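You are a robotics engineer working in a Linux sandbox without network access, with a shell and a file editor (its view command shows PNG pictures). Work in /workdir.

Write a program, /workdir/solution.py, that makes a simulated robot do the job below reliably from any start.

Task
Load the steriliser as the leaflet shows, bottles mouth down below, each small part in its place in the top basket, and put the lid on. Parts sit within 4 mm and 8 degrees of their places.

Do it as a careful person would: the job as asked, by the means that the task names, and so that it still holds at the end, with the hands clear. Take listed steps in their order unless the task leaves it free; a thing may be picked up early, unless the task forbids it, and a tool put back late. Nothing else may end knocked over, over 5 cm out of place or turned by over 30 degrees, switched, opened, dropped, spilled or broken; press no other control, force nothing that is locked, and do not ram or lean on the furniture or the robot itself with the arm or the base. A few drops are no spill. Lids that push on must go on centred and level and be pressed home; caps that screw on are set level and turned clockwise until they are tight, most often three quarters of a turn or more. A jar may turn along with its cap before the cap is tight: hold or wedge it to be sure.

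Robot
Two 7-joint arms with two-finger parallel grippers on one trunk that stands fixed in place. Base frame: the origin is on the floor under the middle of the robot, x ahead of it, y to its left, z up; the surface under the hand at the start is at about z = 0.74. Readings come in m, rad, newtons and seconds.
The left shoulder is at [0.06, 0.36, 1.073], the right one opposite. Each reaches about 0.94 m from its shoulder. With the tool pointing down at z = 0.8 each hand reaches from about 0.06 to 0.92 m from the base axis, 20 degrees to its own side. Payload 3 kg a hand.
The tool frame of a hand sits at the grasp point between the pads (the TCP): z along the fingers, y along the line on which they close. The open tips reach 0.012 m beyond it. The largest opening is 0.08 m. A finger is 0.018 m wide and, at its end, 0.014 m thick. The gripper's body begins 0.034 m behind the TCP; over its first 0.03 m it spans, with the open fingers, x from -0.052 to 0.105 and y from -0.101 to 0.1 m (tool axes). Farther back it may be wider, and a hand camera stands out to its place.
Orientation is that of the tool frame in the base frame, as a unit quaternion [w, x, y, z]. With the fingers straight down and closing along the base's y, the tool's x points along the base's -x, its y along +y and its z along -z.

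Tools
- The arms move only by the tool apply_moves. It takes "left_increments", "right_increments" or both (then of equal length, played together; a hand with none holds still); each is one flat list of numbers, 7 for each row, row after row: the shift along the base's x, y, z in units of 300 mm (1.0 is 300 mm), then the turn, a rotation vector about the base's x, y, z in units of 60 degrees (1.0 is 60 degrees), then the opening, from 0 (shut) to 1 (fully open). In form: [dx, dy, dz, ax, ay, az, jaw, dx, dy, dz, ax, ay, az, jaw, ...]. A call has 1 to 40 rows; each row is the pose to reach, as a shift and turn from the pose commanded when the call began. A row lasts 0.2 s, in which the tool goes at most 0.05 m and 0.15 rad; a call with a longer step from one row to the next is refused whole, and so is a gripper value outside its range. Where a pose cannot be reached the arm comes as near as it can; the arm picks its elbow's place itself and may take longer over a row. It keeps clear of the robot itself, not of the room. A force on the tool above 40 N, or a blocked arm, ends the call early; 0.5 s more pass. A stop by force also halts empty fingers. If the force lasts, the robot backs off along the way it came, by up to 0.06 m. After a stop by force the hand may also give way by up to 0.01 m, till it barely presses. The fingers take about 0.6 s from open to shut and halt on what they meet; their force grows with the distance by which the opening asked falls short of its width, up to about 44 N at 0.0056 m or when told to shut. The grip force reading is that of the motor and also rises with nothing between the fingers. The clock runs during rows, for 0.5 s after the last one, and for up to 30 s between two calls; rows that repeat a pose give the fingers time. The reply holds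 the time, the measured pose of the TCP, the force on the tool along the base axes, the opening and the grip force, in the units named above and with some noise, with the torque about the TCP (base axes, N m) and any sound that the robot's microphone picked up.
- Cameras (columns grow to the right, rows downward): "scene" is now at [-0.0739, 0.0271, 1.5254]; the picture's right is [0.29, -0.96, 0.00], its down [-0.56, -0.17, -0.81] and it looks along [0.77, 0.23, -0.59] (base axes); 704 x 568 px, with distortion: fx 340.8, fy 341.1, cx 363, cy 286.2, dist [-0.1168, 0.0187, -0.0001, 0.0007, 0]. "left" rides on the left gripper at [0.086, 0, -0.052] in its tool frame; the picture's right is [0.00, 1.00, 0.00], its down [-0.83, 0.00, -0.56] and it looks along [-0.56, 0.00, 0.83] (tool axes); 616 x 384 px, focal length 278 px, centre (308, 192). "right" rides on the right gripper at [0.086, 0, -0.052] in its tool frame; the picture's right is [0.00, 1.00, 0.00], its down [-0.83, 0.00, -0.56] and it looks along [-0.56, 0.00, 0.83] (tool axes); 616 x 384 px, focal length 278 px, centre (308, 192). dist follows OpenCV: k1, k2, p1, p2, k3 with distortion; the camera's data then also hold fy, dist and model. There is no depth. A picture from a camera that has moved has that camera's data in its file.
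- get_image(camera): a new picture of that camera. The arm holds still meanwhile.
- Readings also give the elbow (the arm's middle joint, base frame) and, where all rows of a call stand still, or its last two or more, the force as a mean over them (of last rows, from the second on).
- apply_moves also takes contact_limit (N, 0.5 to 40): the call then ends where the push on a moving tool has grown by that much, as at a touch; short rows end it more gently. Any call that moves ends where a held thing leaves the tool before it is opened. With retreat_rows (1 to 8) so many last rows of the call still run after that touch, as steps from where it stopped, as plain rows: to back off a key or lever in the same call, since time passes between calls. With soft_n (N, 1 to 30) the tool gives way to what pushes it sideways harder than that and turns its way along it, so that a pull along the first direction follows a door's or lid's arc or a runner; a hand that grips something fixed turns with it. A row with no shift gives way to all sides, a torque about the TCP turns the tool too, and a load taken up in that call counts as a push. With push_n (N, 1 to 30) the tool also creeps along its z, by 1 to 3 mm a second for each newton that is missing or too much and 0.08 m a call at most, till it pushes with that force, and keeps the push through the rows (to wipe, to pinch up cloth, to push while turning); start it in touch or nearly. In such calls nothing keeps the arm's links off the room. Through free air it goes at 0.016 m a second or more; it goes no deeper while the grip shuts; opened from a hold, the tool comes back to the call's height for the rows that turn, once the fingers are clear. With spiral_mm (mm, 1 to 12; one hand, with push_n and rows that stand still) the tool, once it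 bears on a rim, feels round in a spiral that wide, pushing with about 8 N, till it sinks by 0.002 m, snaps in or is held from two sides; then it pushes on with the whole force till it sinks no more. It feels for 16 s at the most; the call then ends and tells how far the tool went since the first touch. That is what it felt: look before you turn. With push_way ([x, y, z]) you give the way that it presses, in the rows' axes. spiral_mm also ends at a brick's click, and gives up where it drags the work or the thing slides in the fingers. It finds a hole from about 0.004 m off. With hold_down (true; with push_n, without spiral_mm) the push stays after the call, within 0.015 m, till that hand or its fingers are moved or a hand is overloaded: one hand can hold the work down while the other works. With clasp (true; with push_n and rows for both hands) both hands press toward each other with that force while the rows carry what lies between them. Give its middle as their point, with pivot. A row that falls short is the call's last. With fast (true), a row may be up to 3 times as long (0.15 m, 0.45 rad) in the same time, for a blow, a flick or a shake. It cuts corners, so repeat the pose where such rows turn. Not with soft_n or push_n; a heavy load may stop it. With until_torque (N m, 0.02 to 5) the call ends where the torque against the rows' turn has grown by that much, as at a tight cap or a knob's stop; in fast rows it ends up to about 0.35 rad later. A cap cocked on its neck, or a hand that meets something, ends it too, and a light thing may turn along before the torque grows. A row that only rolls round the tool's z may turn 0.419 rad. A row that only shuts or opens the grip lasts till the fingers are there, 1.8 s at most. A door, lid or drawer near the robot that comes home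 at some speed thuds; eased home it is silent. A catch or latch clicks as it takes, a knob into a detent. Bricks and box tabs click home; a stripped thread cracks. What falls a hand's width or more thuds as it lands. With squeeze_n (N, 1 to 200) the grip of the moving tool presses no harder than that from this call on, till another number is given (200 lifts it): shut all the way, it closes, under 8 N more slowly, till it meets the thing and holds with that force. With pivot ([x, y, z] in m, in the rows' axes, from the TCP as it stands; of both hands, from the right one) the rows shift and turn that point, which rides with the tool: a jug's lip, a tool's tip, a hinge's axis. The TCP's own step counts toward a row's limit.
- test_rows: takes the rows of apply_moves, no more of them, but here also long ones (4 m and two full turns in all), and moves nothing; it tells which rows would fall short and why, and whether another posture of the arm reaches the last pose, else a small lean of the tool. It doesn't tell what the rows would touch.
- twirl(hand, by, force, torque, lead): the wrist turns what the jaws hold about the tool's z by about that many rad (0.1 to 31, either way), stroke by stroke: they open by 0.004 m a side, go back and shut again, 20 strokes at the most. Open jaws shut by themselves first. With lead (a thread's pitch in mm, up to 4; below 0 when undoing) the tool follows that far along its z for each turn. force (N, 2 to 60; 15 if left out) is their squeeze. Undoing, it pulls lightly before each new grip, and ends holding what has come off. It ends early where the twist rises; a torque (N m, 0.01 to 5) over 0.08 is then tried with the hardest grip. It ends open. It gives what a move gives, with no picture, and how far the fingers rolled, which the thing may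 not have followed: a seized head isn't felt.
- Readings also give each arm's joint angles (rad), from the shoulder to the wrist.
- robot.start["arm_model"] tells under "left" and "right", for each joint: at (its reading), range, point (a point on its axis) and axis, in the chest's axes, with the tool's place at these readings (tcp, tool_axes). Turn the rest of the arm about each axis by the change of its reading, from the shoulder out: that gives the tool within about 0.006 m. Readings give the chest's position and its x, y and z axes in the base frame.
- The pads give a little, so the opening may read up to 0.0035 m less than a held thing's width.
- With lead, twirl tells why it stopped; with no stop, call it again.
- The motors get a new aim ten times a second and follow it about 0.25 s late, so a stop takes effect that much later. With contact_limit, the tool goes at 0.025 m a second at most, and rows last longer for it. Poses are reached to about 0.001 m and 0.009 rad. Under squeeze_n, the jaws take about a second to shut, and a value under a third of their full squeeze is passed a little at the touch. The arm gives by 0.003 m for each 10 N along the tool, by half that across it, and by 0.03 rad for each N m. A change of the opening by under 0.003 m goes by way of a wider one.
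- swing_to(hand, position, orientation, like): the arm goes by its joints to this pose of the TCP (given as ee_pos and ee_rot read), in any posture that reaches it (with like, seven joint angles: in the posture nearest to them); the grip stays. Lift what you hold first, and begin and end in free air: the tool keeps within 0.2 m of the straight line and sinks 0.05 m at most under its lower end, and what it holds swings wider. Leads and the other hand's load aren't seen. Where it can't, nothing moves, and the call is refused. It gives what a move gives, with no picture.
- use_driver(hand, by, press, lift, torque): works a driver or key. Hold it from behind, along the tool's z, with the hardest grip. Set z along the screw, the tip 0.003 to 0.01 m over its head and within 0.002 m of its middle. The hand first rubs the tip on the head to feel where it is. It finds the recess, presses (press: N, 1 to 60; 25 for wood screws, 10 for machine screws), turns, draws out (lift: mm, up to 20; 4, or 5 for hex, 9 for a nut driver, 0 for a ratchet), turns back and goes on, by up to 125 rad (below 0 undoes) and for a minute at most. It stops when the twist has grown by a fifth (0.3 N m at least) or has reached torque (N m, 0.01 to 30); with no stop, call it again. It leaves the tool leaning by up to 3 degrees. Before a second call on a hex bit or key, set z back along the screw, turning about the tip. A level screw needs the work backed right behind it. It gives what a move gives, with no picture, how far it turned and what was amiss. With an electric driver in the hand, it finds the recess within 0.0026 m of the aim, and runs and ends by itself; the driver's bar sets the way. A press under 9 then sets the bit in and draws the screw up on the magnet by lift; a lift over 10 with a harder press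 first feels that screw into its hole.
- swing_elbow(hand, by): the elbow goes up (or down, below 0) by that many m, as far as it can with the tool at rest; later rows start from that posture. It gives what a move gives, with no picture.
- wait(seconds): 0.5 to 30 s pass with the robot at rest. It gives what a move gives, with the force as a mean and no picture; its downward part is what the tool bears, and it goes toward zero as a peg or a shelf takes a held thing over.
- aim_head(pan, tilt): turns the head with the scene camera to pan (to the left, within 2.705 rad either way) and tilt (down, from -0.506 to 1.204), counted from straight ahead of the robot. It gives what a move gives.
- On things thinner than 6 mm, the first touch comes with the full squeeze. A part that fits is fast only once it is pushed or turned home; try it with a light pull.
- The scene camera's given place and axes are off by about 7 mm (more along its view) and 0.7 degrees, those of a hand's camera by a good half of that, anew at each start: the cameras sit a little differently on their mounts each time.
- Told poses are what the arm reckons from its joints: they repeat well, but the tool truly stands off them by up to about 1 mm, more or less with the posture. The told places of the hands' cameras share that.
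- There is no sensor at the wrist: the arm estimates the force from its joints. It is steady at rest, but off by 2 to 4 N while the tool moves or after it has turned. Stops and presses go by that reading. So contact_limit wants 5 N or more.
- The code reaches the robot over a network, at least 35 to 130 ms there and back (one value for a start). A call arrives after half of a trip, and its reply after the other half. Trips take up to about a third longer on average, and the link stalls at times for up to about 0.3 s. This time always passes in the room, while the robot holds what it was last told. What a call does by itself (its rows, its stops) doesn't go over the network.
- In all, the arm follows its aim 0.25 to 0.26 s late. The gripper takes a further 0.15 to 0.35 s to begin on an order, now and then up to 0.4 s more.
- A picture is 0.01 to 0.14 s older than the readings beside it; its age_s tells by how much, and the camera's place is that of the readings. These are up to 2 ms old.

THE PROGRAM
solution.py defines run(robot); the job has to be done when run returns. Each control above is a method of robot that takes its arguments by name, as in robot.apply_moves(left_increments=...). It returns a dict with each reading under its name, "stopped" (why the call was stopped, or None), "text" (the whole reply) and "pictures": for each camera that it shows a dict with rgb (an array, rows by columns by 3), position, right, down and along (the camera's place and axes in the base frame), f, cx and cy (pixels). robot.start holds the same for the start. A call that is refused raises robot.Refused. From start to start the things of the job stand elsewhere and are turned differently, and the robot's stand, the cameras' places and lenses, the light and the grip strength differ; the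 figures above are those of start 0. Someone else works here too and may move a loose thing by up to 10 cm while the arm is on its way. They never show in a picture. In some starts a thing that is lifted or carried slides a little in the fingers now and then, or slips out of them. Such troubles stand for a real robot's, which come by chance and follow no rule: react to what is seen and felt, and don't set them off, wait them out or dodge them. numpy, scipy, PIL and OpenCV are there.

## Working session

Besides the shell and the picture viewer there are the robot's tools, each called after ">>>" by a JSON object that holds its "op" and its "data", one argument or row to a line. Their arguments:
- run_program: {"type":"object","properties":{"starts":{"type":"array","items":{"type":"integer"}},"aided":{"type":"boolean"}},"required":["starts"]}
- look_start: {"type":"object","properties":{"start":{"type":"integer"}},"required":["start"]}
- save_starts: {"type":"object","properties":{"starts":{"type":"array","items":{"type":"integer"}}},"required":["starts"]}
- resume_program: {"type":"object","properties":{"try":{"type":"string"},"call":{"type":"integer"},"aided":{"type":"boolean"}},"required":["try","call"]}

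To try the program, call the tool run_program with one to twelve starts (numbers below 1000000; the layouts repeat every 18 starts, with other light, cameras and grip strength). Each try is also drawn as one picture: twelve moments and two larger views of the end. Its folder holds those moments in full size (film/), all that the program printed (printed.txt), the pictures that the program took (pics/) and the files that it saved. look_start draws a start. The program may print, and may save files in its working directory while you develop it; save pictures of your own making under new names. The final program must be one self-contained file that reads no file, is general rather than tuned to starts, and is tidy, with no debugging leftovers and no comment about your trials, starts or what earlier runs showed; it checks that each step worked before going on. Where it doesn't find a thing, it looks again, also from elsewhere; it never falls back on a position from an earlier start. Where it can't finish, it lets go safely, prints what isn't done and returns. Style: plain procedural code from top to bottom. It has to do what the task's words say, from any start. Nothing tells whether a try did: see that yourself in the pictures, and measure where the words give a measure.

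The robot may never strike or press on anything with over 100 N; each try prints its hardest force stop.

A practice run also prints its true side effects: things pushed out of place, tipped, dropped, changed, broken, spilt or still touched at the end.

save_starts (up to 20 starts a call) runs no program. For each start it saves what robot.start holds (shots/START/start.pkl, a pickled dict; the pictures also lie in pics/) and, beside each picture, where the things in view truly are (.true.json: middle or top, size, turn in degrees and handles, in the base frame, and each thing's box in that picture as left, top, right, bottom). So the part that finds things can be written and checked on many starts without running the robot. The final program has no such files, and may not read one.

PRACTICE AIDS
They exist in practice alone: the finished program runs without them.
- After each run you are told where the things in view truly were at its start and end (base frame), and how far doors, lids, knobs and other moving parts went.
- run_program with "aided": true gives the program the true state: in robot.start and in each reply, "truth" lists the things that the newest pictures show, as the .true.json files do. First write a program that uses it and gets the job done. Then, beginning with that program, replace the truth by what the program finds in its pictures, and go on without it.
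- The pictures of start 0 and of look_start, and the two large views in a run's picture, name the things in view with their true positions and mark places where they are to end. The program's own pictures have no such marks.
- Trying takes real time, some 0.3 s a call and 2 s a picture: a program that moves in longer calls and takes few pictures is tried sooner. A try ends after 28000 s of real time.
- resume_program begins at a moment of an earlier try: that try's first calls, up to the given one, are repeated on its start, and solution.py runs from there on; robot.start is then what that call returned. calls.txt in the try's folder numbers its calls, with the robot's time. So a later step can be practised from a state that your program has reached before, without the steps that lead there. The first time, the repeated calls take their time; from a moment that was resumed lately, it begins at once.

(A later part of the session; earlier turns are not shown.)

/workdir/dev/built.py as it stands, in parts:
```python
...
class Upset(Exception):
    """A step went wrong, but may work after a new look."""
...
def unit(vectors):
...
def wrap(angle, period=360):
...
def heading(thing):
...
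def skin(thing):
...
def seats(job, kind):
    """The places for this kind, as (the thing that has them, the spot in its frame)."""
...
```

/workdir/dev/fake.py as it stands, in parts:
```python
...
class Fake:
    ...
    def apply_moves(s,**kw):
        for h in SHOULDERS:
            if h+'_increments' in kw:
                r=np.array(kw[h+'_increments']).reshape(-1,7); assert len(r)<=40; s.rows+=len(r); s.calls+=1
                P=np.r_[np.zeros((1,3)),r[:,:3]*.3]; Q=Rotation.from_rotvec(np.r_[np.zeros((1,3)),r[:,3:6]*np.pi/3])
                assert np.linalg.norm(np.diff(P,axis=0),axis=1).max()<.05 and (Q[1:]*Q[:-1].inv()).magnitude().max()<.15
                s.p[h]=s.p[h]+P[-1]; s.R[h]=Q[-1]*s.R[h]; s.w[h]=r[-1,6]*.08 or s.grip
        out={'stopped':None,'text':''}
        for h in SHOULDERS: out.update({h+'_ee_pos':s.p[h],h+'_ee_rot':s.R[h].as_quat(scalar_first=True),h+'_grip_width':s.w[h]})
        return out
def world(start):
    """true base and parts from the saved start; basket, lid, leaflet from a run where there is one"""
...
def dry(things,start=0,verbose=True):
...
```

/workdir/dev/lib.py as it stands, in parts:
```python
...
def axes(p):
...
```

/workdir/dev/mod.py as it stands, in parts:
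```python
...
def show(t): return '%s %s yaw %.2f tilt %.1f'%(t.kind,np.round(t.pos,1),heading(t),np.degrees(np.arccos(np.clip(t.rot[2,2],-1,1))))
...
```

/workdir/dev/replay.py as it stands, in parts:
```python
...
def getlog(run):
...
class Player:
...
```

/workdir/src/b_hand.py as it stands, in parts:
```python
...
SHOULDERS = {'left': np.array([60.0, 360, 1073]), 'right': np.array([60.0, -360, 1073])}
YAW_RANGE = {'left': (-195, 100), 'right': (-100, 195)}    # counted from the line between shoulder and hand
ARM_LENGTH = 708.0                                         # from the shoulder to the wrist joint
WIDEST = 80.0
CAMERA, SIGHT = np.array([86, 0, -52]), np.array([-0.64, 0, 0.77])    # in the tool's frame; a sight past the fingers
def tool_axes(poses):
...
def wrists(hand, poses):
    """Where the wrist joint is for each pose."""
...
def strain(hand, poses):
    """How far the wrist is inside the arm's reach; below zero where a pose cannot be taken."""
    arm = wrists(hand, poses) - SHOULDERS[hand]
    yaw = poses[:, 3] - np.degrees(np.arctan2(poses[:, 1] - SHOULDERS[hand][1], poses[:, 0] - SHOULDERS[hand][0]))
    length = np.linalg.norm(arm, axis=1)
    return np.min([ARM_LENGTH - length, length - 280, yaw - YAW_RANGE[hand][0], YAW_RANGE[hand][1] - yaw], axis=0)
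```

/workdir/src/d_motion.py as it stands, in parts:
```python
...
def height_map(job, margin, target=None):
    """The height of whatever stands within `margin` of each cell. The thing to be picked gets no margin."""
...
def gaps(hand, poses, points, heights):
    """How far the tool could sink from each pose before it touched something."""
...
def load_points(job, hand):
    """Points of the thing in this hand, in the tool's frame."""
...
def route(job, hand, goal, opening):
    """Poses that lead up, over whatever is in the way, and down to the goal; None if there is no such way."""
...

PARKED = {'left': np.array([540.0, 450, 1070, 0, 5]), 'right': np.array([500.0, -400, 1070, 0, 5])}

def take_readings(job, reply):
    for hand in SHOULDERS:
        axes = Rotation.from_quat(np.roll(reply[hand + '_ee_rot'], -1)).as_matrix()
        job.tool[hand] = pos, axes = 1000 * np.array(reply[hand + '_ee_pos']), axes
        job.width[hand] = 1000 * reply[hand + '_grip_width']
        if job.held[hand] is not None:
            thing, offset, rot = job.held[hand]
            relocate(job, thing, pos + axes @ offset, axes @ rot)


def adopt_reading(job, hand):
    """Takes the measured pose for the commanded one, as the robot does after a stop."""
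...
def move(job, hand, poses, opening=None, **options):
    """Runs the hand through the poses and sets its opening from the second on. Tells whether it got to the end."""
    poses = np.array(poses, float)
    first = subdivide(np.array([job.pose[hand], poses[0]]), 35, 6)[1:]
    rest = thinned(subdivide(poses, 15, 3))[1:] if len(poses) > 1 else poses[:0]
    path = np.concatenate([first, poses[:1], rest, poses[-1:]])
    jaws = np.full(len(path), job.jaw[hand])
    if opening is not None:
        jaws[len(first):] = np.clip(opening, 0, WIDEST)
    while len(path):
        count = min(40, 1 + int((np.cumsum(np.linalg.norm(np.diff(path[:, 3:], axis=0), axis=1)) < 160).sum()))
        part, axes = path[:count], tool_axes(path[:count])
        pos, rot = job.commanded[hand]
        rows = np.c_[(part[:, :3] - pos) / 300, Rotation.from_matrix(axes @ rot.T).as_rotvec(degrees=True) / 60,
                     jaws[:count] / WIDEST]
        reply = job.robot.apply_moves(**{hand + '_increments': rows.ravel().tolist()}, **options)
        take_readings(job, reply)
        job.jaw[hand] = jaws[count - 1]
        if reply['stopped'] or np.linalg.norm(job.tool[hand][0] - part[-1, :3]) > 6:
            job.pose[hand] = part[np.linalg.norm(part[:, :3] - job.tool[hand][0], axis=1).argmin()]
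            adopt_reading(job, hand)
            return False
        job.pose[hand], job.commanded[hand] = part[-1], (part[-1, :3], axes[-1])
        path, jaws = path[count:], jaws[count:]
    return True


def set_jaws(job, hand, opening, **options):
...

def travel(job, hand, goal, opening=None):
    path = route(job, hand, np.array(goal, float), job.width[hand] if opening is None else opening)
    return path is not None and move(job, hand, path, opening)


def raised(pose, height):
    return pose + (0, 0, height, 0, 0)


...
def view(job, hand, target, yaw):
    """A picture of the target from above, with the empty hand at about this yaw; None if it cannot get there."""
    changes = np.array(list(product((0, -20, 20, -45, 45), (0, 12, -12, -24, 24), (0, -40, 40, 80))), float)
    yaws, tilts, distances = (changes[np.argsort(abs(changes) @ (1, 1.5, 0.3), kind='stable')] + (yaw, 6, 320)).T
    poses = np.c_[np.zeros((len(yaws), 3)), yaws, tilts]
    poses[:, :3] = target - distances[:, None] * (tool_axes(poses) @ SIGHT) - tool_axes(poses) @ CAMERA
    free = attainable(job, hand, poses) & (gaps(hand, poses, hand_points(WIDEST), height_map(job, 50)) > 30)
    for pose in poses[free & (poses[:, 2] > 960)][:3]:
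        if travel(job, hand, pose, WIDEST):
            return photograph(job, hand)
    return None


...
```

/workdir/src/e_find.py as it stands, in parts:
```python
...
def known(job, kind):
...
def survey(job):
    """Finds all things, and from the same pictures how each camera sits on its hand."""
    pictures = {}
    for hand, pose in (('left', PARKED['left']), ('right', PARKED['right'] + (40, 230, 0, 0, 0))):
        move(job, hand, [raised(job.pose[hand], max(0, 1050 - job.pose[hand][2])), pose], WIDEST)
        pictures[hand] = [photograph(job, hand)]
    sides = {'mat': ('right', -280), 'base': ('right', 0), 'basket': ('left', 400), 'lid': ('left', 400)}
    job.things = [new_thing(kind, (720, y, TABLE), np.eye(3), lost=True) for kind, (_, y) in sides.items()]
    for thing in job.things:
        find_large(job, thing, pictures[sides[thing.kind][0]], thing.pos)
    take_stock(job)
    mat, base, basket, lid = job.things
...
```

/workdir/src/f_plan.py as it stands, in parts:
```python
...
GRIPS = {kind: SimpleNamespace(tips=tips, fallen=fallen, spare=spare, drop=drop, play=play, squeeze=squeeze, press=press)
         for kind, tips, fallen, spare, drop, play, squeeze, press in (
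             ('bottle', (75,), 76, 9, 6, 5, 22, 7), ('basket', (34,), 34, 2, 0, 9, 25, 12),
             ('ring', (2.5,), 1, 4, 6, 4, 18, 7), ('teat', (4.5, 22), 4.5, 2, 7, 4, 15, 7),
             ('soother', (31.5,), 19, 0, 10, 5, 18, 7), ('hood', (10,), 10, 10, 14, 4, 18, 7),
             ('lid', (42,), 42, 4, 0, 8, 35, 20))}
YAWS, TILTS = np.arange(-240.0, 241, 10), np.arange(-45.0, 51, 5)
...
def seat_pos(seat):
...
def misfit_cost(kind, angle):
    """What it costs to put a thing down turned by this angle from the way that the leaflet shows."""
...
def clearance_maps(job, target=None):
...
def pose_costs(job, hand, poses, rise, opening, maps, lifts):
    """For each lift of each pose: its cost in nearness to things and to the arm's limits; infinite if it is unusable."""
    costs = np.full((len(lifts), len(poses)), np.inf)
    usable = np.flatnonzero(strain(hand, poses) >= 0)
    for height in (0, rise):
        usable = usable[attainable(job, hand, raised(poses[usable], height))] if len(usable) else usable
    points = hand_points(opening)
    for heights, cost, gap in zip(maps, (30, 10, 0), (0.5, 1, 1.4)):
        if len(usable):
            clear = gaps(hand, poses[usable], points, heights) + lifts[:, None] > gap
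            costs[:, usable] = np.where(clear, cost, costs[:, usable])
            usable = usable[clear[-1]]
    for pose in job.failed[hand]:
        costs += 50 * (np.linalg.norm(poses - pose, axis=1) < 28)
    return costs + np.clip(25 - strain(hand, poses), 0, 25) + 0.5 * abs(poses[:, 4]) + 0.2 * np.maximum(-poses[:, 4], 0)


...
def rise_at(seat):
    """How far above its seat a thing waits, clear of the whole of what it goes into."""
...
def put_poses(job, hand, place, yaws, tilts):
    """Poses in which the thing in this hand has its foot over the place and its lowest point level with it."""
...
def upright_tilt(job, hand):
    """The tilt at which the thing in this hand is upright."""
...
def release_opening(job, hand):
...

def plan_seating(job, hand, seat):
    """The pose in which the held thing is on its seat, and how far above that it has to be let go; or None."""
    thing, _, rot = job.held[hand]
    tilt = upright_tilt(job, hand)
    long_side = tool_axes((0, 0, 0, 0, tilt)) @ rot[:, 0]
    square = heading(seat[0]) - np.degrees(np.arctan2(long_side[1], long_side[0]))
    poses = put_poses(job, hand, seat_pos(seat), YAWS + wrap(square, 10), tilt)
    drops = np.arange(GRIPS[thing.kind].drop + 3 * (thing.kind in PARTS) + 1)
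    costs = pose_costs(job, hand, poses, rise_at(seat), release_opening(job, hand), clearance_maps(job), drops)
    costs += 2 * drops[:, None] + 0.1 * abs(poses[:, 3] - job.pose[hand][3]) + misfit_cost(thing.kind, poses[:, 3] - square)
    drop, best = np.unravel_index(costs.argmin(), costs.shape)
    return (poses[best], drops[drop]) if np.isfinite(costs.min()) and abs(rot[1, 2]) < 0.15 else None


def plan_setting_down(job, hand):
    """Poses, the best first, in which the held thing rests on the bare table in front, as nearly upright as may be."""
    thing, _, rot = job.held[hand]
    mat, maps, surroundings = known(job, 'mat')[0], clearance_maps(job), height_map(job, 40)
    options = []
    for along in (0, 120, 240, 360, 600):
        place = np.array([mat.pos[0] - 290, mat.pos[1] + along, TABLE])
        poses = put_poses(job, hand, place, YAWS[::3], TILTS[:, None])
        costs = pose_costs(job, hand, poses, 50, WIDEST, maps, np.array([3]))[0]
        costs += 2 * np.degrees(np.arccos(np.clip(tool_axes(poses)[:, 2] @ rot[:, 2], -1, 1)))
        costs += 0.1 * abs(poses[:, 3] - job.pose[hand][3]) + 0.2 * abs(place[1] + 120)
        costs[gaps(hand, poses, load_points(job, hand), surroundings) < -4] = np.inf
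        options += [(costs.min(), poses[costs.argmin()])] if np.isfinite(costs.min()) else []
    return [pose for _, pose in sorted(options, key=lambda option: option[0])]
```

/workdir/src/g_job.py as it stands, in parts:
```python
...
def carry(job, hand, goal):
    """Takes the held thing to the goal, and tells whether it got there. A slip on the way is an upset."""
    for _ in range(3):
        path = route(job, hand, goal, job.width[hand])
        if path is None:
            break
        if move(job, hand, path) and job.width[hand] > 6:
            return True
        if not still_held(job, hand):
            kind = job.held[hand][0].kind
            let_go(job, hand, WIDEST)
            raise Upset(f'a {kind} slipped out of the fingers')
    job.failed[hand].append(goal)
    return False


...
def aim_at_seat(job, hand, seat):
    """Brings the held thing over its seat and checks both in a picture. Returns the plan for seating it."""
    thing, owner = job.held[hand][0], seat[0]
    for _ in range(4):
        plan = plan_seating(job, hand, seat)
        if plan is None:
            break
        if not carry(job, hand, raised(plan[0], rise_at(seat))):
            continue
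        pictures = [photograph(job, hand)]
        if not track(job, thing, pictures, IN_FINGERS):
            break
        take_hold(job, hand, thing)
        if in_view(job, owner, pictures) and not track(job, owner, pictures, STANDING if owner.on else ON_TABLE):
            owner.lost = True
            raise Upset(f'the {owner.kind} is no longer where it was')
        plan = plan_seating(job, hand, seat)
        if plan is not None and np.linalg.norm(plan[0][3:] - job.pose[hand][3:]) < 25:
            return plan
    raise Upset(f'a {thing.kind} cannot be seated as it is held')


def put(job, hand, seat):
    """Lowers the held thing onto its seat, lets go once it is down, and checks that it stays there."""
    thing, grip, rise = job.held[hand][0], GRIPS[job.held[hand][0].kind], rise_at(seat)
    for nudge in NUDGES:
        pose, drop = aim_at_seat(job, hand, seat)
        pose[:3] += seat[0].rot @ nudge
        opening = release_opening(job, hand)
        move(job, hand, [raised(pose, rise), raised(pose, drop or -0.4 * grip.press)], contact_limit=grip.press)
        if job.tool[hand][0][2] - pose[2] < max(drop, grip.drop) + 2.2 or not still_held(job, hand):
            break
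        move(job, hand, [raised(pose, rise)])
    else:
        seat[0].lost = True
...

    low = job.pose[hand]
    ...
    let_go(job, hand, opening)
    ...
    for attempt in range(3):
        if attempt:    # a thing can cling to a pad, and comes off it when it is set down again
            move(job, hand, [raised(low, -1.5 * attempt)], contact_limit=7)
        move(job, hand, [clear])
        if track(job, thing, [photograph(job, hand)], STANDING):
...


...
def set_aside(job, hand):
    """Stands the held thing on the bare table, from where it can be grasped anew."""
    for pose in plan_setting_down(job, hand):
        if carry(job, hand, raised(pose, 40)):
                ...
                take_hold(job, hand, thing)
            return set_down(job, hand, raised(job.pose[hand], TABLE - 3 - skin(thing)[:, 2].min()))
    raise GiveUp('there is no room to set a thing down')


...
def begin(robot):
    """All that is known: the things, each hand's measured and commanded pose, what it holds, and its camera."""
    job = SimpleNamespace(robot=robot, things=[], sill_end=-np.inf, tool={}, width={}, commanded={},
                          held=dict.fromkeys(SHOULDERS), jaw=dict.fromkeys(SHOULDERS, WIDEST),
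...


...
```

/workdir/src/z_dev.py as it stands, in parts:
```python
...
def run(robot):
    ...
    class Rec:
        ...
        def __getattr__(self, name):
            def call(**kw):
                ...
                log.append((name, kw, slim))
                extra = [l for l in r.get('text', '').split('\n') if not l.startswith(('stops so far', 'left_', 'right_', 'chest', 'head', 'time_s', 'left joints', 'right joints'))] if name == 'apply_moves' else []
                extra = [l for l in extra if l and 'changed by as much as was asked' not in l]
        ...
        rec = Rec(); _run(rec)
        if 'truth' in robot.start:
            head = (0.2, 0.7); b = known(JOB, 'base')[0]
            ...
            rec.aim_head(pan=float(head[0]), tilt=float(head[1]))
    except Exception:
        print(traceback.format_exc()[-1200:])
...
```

View /tmp/a.png

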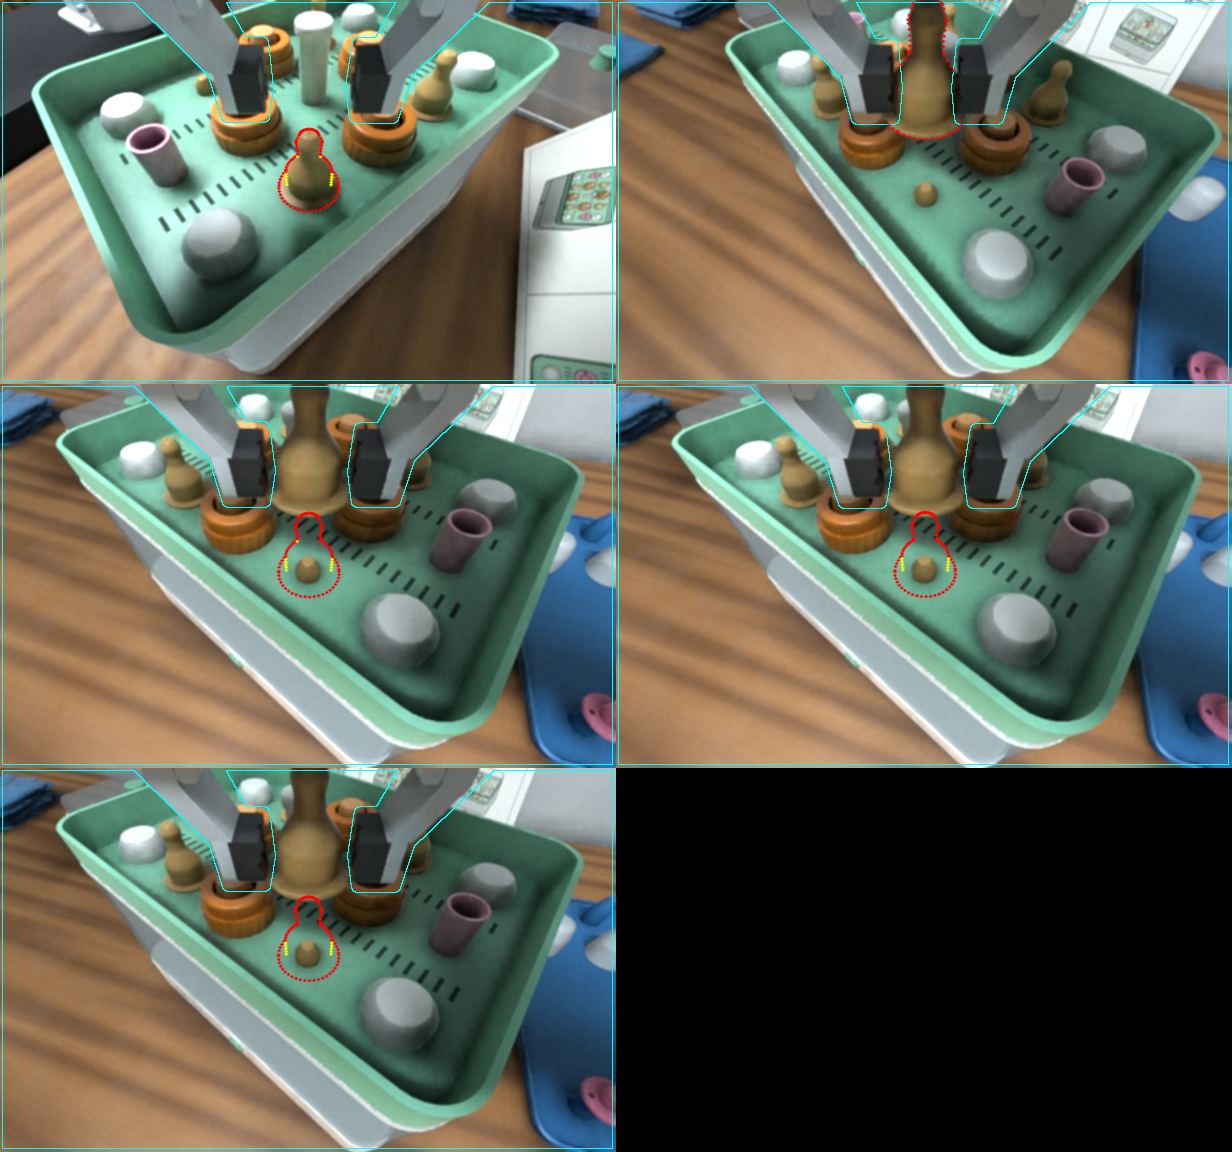

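```bash
cd /workdir && python3 - <<'EOF'
def sub(f,old,new):
    s=open('src/'+f).read(); assert s.count(old)==1,(f,old,s.count(old)); open('src/'+f,'w').write(s.replace(old,new))
def between(f,a,b,new):
    s=open('src/'+f).read(); i=s.index(a); j=s.index(b,i) if b else len(s); open('src/'+f,'w').write(s[:i]+new+s[j:])

sub('b_hand.py',"""ARM_LENGTH = 708.0                                         # from the shoulder to the wrist joint
""","""UPPER_ARM, FOREARM = 327.0, 393.0
USUAL_JOINTS = [0, -0.2, 0, 2.3, 0, 1.05, 0]
""")
between('b_hand.py',"    return np.min([ARM_LENGTH - length",None,'''    return np.min([UPPER_ARM + FOREARM - 12 - length, length - 280,
                   yaw - YAW_RANGE[hand][0], YAW_RANGE[hand][1] - yaw], axis=0)


def wrist_bend(hand, poses):
    """The sine of the angle by which the hand droops from the forearm. The joints wind up where it nears zero."""
    arm = wrists(hand, poses) - SHOULDERS[hand]
    length, along = np.linalg.norm(arm, axis=1), tool_axes(poses)[..., 2]
    corner = np.arccos(np.clip((FOREARM ** 2 + length ** 2 - UPPER_ARM ** 2) / (2 * FOREARM * length), -1, 1))
    pitch = np.arcsin(arm[:, 2] / length) - corner - np.radians(12)
    return np.sin(pitch) * (along[:, :2] * unit(arm[:, :2])).sum(1) - np.cos(pitch) * along[:, 2]

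''')

sub('d_motion.py',"""        job.width[hand] = 1000 * reply[hand + '_grip_width']
""","""        job.width[hand], job.joints[hand] = 1000 * reply[hand + '_grip_width'], reply[hand + '_joint angles']
""")
sub('d_motion.py',"""        if reply['stopped'] or np.linalg.norm(job.tool[hand][0] - part[-1, :3]) > 6:
""","""        short = np.linalg.norm(job.tool[hand][0] - part[-1, :3]) > 6 or abs(job.tool[hand][1] - axes[-1]).max() > 0.05
        if reply['stopped'] or short:
""")
between('d_motion.py',"def travel(","def raised(",'''def unwind(job, hand):
    """If the arm's joints have wound up, takes it into free air and swings it back to its usual posture."""
    joints = job.joints[hand]
    if max(abs(joints[0]), abs(joints[2])) < 1.5 and abs(joints[4]) < 2 and joints[5] > -0.2:
        return
    path = route(job, hand, PARKED[hand], job.width[hand])
    if path is not None:
        move(job, hand, path)
    orientation = np.roll(Rotation.from_matrix(tool_axes(PARKED[hand])).as_quat(), 1)
    take_readings(job, job.robot.swing_to(hand=hand, position=(PARKED[hand][:3] / 1000).tolist(),
                                          orientation=orientation.tolist(), like=USUAL_JOINTS))
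    job.pose[hand] = PARKED[hand]
    adopt_reading(job, hand)


def travel(job, hand, goal, opening):
    """Takes the empty hand to the goal, and tells whether it got there."""
    unwind(job, hand)
    path = route(job, hand, goal, opening)
    return path is not None and move(job, hand, path, opening)


''')
sub('d_motion.py',"np.array([540.0, 450, 1070, 0, 5])","np.array([500.0, 450, 1070, 0, 5])")
sub('d_motion.py',"poses[free & (poses[:, 2] > 960)][:3]","poses[free & (poses[:, 2] > 960) & (wrist_bend(hand, poses) > 0.3)][:3]")
sub('e_find.py',"(('left', PARKED['left']), ('right'","(('left', PARKED['left'] + (40, 0, 0, 0, 0)), ('right'")

sub('f_plan.py',"""    return costs + np.clip(25 - strain(hand, poses), 0, 25) + 0.5 * abs(poses[:, 4]) + 0.2 * np.maximum(-poses[:, 4], 0)
""","""    costs += np.clip(25 - np.minimum(strain(hand, poses), strain(hand, raised(poses, rise))), 0, 25)
    costs += 100 * np.maximum(0.35 - wrist_bend(hand, poses), 0)
    return costs + 0.5 * abs(poses[:, 4]) + 0.2 * np.maximum(-poses[:, 4], 0)
""")
between('f_plan.py',"def plan_seating(",None,'''def plan_seating(job, hand, seat):
    """The pose in which the held thing is on its seat, and how far above that it has to be let go; or None."""
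    thing, _, rot = job.held[hand]
    tilt, small = upright_tilt(job, hand), thing.kind in PARTS
    long_side = tool_axes((0, 0, 0, 0, tilt)) @ rot[:, 0]
    square = heading(seat[0]) - np.degrees(np.arctan2(long_side[1], long_side[0]))
    slants, drops = np.arange(-6, 7, 2) if small else np.zeros(1), np.arange(GRIPS[thing.kind].drop + 3 * small + 1)
    poses = put_poses(job, hand, seat_pos(seat), YAWS + wrap(square, 10), tilt + slants[:, None])
    costs = pose_costs(job, hand, poses, rise_at(seat), release_opening(job, hand), clearance_maps(job), drops)
    costs += 2 * drops[:, None] + 7 * abs(poses[:, 4] - tilt) + 0.1 * abs(poses[:, 3] - job.pose[hand][3])
    costs += misfit_cost(thing.kind, poses[:, 3] - square)
    drop, best = np.unravel_index(costs.argmin(), costs.shape)
    return (poses[best], drops[drop]) if np.isfinite(costs.min()) and abs(rot[1, 2]) < 0.15 else None


def plan_setting_down(job, hand):
    """(Pose, floor height) pairs, the best first, for standing the held thing on the mat or on the table before it."""
    thing, _, rot = job.held[hand]
    mat, maps, surroundings = known(job, 'mat')[0], clearance_maps(job), height_map(job, 40)
    places = [mat.pos + (-290, along, 0) for along in (0, 120, 240, 360, 600)]
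    places += [mat.pos + mat.rot @ (u, v, 4) for u, v in product((-80, 0, 80), (-45, 0, 45))]
    options = []
    for place in places:
        poses = put_poses(job, hand, place, YAWS[::3], TILTS[:, None])
        costs = pose_costs(job, hand, poses, 50, min(job.width[hand] + 24, WIDEST), maps, np.array([3]))[0]
        costs += 2 * np.degrees(np.arccos(np.clip(tool_axes(poses)[:, 2] @ rot[:, 2], -1, 1)))
        costs += 0.1 * abs(poses[:, 3] - job.pose[hand][3]) + 0.1 * np.linalg.norm(place - (650, -250, TABLE))
        costs[gaps(hand, poses, load_points(job, hand), surroundings) < -4] = np.inf
        options += [(costs.min(), poses[costs.argmin()], place[2])] if np.isfinite(costs.min()) else []
    return [option[1:] for option in sorted(options, key=lambda option: option[0])]
''')

sub('g_job.py',"""            raise Upset(f'a {kind} slipped out of the fingers')
""","""            raise Upset(f'a {kind} slipped out of the fingers')
        unwind(job, hand)
""")
sub('g_job.py',"""        if plan is not None and np.linalg.norm(plan[0][3:] - job.pose[hand][3:]) < 25:
            return plan
    raise""","""        if plan is not None and np.linalg.norm(plan[0][3:] - job.pose[hand][3:]) < 25:
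            return plan
    job.failed[hand].append(raised(job.pose[hand], -rise_at(seat)))
    raise""")
sub('g_job.py',"""        move(job, hand, [raised(pose, rise), raised(pose, drop or -0.4 * grip.press)], contact_limit=grip.press)
""","""        lowest = raised(pose, drop if thing.kind in PARTS else -0.4 * grip.press)
        move(job, hand, [raised(pose, rise), lowest], contact_limit=grip.press)
""")
sub('g_job.py',"""        if attempt:    # a thing can cling to a pad, and comes off it when it is set down again
            move(job, hand, [raised(low, -1.5 * attempt)], contact_limit=7)
""","""        if attempt:    # a thing can cling to the pads, and comes off them when it is set down again
            move(job, hand, [raised(low, -1.5 * attempt)], contact_limit=7)
            set_jaws(job, hand, opening + 4 * attempt)
""")
sub('g_job.py',"""    \"\"\"Stands the held thing on the bare table, from where it can be grasped anew.\"\"\"
    for pose in plan_setting_down(job, hand):""","""    \"\"\"Stands the held thing in a free place, from where it can be grasped anew.\"\"\"
    for pose, floor in plan_setting_down(job, hand):""")
sub('g_job.py',"TABLE - 3 - skin(thing)","floor - 1 - skin(thing)")
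sub('g_job.py',"tool={}, width={}, commanded={},","tool={}, width={}, joints={}, commanded={},")
s=open('src/z_dev.py').read(); i=s.index("        if 'truth' in robot.start:"); j=s.index("    except Exception:",i)
s=s[:i]+s[j:]
s=s.replace("if name == 'apply_moves' else []","if name == 'apply_moves' else [name] * (name != 'get_image')")
open('src/z_dev.py','w').write(s)
s=open('dev/fake.py').read()
s=s.replace("h+'_grip_width':s.w[h]})","h+'_grip_width':s.w[h],h+'_joint angles':[0]*7})")
open('dev/fake.py','w').write(s)
EOF
./build.sh; cd dev; python3 - <<'EOF'
from replay import *
E=[]
for run in ('11.2','13.11','13.17'):
    st,log=getlog(run); job=begin(Player(run))
    for n,k,r in log[:232]:
        if 'right_ee_pos' in r:
            take_readings(job,r); adopt_reading(job,'right'); q=job.joints['right']
            E.append((wrist_bend('right',job.pose['right'][None])[0],np.sin(q[5])*np.cos(q[4]),q[5],q[4]))
E=np.array(E); print(np.quantile(E[:,0]-E[:,1],(0,.05,.5,.95,1)).round(2)); print(np.unique(E[E[:,0]<.3].round(1),axis=0))
EOF
(timeout 570 python3 fake.py 1,2,5,6 > /tmp/f1.txt 2>&1 &) ; sleep 2; timeout 560 python3 fake.py 10,11,13,17 > /tmp/f2.txt 2>&1; sleep 5; cat /tmp/f1.txt /tmp/f2.txt | grep -v '^The ster' | sed -E 's/\|(ri|bo|baL|so|te) [0-9]+ t(75|34|2.5|4.5|31.5)\+0\/(-?5|0|-10|-15)\|/|/g'
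```

```text
1502 ../solution.py
[-0.31 -0.04  0.01  0.12  0.18]
[[-0.5 -0.2  0.2 -2.4]
 [-0.5 -0.2  0.3 -2.5]
 [-0.5 -0.2  0.3 -2.3]
 [-0.5 -0.2  0.3 -2.2]
 [-0.4 -0.1  0.1 -2.2]
 [-0.3 -0.2 -0.2  0.1]
 [-0.3 -0.   0.1 -2.1]
 [-0.2 -0.2 -0.2  0.1]
 [-0.2 -0.  -0.1 -1.3]
 [-0.2  0.   0.  -1.3]
 [-0.1  0.   0.  -0.9]
 [ 0.   0.1  0.1 -0.7]
 [ 0.1  0.1  0.2 -1. ]
 [ 0.1  0.1  0.3 -1. ]
 [ 0.1  0.2  0.3 -1. ]
 [ 0.2  0.2  0.2 -0.1]
 [ 0.2  0.2  0.2 -0. ]
 [ 0.2  0.2  0.4 -1. ]
 [ 0.2  0.2  0.5 -1.2]
 [ 0.2  0.2  0.7 -1.2]
 [ 0.2  0.3  0.5 -1. ]
 [ 0.2  0.3  0.8 -1.2]
 [ 0.3  0.3  0.3 -0.6]
 [ 0.3  0.3  0.3 -0. ]
 [ 0.3  0.3  0.4 -0.9]]
1 rows 1438 calls 164 cpu 48 bo 40 t75+0/-20 d2|bo 25 t75+0/-15|baL 0 t34+0/0|ri 22 t2.5+0/-10|ri 26 t2.5+1/0|te 81 t22+0/-20 d1|te 55 t22+0/-5|te 14 t4.5+0/0|so 39 t31.5+0/20|ho 91 t10+6/35 d12|ho 54 t10+4/5 d14|ho 56 t10+4/-5 d14|ho 43 t10+4/0 d14|liL 57 t42+0/35
2 rows 1496 calls 164 cpu 49 bo 66 t75+1/-30 d6|bo 43 t75+0/20 d4|bo 27 t75+1/15|bo 22 t75+0/15|ri 56 t2.5+4/-15 d2|ri 10 t2.5+0/0 d4|ri 14 t2.5+4/0|te 103 t22+0/40 d1|te 36 t4.5+2/10 d1|te 33 t4.5+0/5 d7|so 54 t31.5+0/35|ho 146 t10+7/-40 d13|ho 78 t10+4/25 d14|ho 43 t10+4/0 d14|ho 43 t10+4/0 d14|liL 68 t42+0/35
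5 rows 1439 calls 164 cpu 49 bo 32 t75+0/-15|bo 14 t75+0/-10|baL 1 t34+0/0|ri 10 t2.5+0/-5|ri 19 t2.5+4/0|te 55 t4.5+0/10 d4|te 29 t4.5+0/0 d5|te 16 t4.5+0/0 d2|so 37 t31.5+0/20|ho 78 t10+4/30 d14|ho 54 t10+4/10 d14|ho 43 t10+4/0 d14|ho 40 t10+4/0 d14|liL 54 t42+0/35
6 rows 1426 calls 162 cpu 53 bo 29 t75+0/-15|bo 26 t75+0/-15|baL 0 t34+0/0|ri 12 t2.5+0/-5|ri 16 t2.5+3/5|te 56 t4.5+0/-10 d4|te 21 t4.5+0/5 d4|te 16 t4.5+0/0 d2|so 1 t31.5+0/0|ho 79 t10+4/25 d14|ho 46 t10+4/0 d14|ho 41 t10+4/0 d14|ho 41 t10+4/0 d14|liL 55 t42+0/35
Looking again: the hand did not get to a lid
10 rows 1462 calls 165 cpu 53 bo 34 t75+0/-20 d2|bo 28 t75+0/-15|baL 0 t34+0/0|ri 27 t2.5+0/-10|ri 22 t2.5+1/5|ri 21 t2.5+4/-5|te 67 t4.5+2/15 d7|te 16 t4.5+0/5 d4|so 37 t31.5+0/20|ho 84 t10+4/30 d14|ho 55 t10+4/10 d14|ho 43 t10+4/0 d14|ho 40 t10+4/0 d14|liL 98 t42+0/35|liL 107 t42+0/45
11 rows 1431 calls 163 cpu 49 bo 54 t75+0/-25 d4|bo 14 t75+0/-10|baL 1 t34+0/0|ri 34 t2.5+0/-10|ri 20 t2.5+4/0|te 88 t22+0/-20 d1|te 35 t4.5+0/-5 d5|te 23 t4.5+0/0 d5|so 48 t31.5+0/30|ho 93 t10+0/35 d16|ho 70 t10+4/20 d14|ho 44 t10+4/0 d14|ho 40 t10+4/0 d14|liL 109 t42+0/40
Looking again: the hand did not get to a lid
13 rows 1448 calls 164 cpu 52 bo 37 t75+0/-20 d2|bo 30 t75+0/-15|baL 3 t34+0/0|ri 20 t2.5+0/-5|ri 20 t2.5+4/0|ri 16 t2.5+1/0|te 50 t4.5+0/-20|te 10 t4.5+0/0|so 42 t31.5+0/25|ho 87 t10+6/35 d12|ho 62 t10+4/15 d14|ho 44 t10+4/0 d14|ho 43 t10+4/0 d14|liL 66 t42+0/40|liL 78 t42+0/35
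17 rows 1429 calls 162 cpu 46 bo 23 t75+0/-15|bo 23 t75+0/-15|bo 21 t75+0/15|ri 23 t2.5+0/-5|ri 15 t2.5+2/-5|ri 23 t2.5+3/5|te 64 t22+0/-15|te 49 t22+0/-5|te 19 t4.5+0/0 d2|so 2 t31.5+0/0|ho 69 t10+4/-20 d14|ho 59 t10+4/-5 d14|ho 42 t10+4/0 d14|ho 40 t10+4/0 d14|liL 56 t42+0/35
```

```bash
cd /workdir/dev && cat > t23.py <<'EOF'
from fake import *
np.set_printoptions(suppress=True,linewidth=200)
s=int(sys.argv[1]); W=world(s); job0=SimpleNamespace(things=W)
for k in SEATS:
    if k!='lid':
        for t,seat in zip(known(job0,k),seats(job0,k)): t.pos=seat_pos(seat); t.rot=seat[0].rot; t.on=seat[0]
rt=built.route; at=built.attainable
def route(job,hand,goal,opening):
    r=rt(job,hand,goal,opening)
    if r is None:
        print('route',job.pose[hand].round(),goal.round(),strain(hand,goal[None]),at(job,hand,goal[None]))
        def att(job,hand,P):
            a=at(job,hand,P); b=P[~a]; print('  bad',(~a).sum(),'of',len(a),b[[0,-1]].round(),strain(hand,b).min().round(1)); return a
        built.attainable=att; rt(job,hand,goal,opening); built.attainable=at
    return r
built.route=route
print(show(W[3])); dry(W,s)
EOF
python3 t23.py 10 | tr -s '\n ' ' ' | sed 's/ bad/\nbad/g'; echo; python3 t23.py 13 | tr -s '\n ' ' ' | sed 's/ bad/\nbad/g'
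```

```text
lid [926.9 517.6 740. ] yaw -87.13 tilt 0.0 route [ 592. 22. 1066. 50. 6.] [ 923. 517. 831. -170. 35.] [10.22961047] [ True]
bad 60 of 83 [[ 686. 163. 1006. -12. 14.] [ 923. 517. 835. -170. 35.]] 11.0
bad 2 of 101 [[ 916. 517. 838. -170. 35.] [ 923. 517. 835. -170. 35.]] 11.0
bad 2 of 116 [[ 916. 517. 837. -170. 35.] [ 923. 517. 835. -170. 35.]] 11.0
bad 20 of 144 [[ 480. 417. 949. -125. 29.] [ 923. 517. 835. -170. 35.]] -27.4
bad 59 of 83 [[ 686. 163. 998. -12. 14.] [ 923. 517. 834. -170. 35.]] 10.7
bad 1 of 101 [[ 916. 517. 833. -170. 35.] [ 916. 517. 833. -170. 35.]] 14.6
bad 1 of 116 [[ 916. 517. 833. -170. 35.] [ 916. 517. 833. -170. 35.]] 14.6
bad 18 of 144 [[ 480. 417. 947. -125. 29.] [ 496. 517. 919. -170. 35.]] -27.2 Looking again: the hand did not get to a lid The steriliser is loaded and its lid is on. 10 rows 432 calls 28 cpu 3 liL 98 t42+0/35|liL 107 t42+0/45 
lid [903.5 525. 740. ] yaw -100.00 tilt 0.0 route [ 588. 25. 1066. 50. 6.] [ 901. 522. 831. -130. 40.] [18.42647736] [ True]
bad 59 of 82 [[ 678. 168. 1010. -2. 16.] [ 901. 522. 835. -130. 40.]] 13.2
bad 3 of 95 [[ 885. 522. 840. -130. 40.] [ 901. 522. 835. -130. 40.]] 19.2
bad 3 of 108 [[ 885. 522. 840. -130. 40.] [ 901. 522. 835. -130. 40.]] 19.2
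bad 10 of 136 [[ 480. 486. 934. -117. 38.] [ 901. 522. 835. -130. 40.]] -14.5
bad 58 of 82 [[ 678. 168. 999. -2. 16.] [ 901. 522. 834. -130. 40.]] 15.4
bad 2 of 95 [[ 885. 522. 836. -130. 40.] [ 893. 522. 833. -130. 40.]] 26.5
bad 1 of 108 [[ 885. 522. 835. -130. 40.] [ 885. 522. 835. -130. 40.]] 34.7
bad 8 of 136 [[ 480. 486. 931. -117. 38.] [ 885. 522. 834. -130. 40.]] -14.2 Looking again: the hand did not get to a lid The steriliser is loaded and its lid is on. 13 rows 426 calls 28 cpu 3 liL 66 t42+0/40|liL 78 t42+0/35 
```

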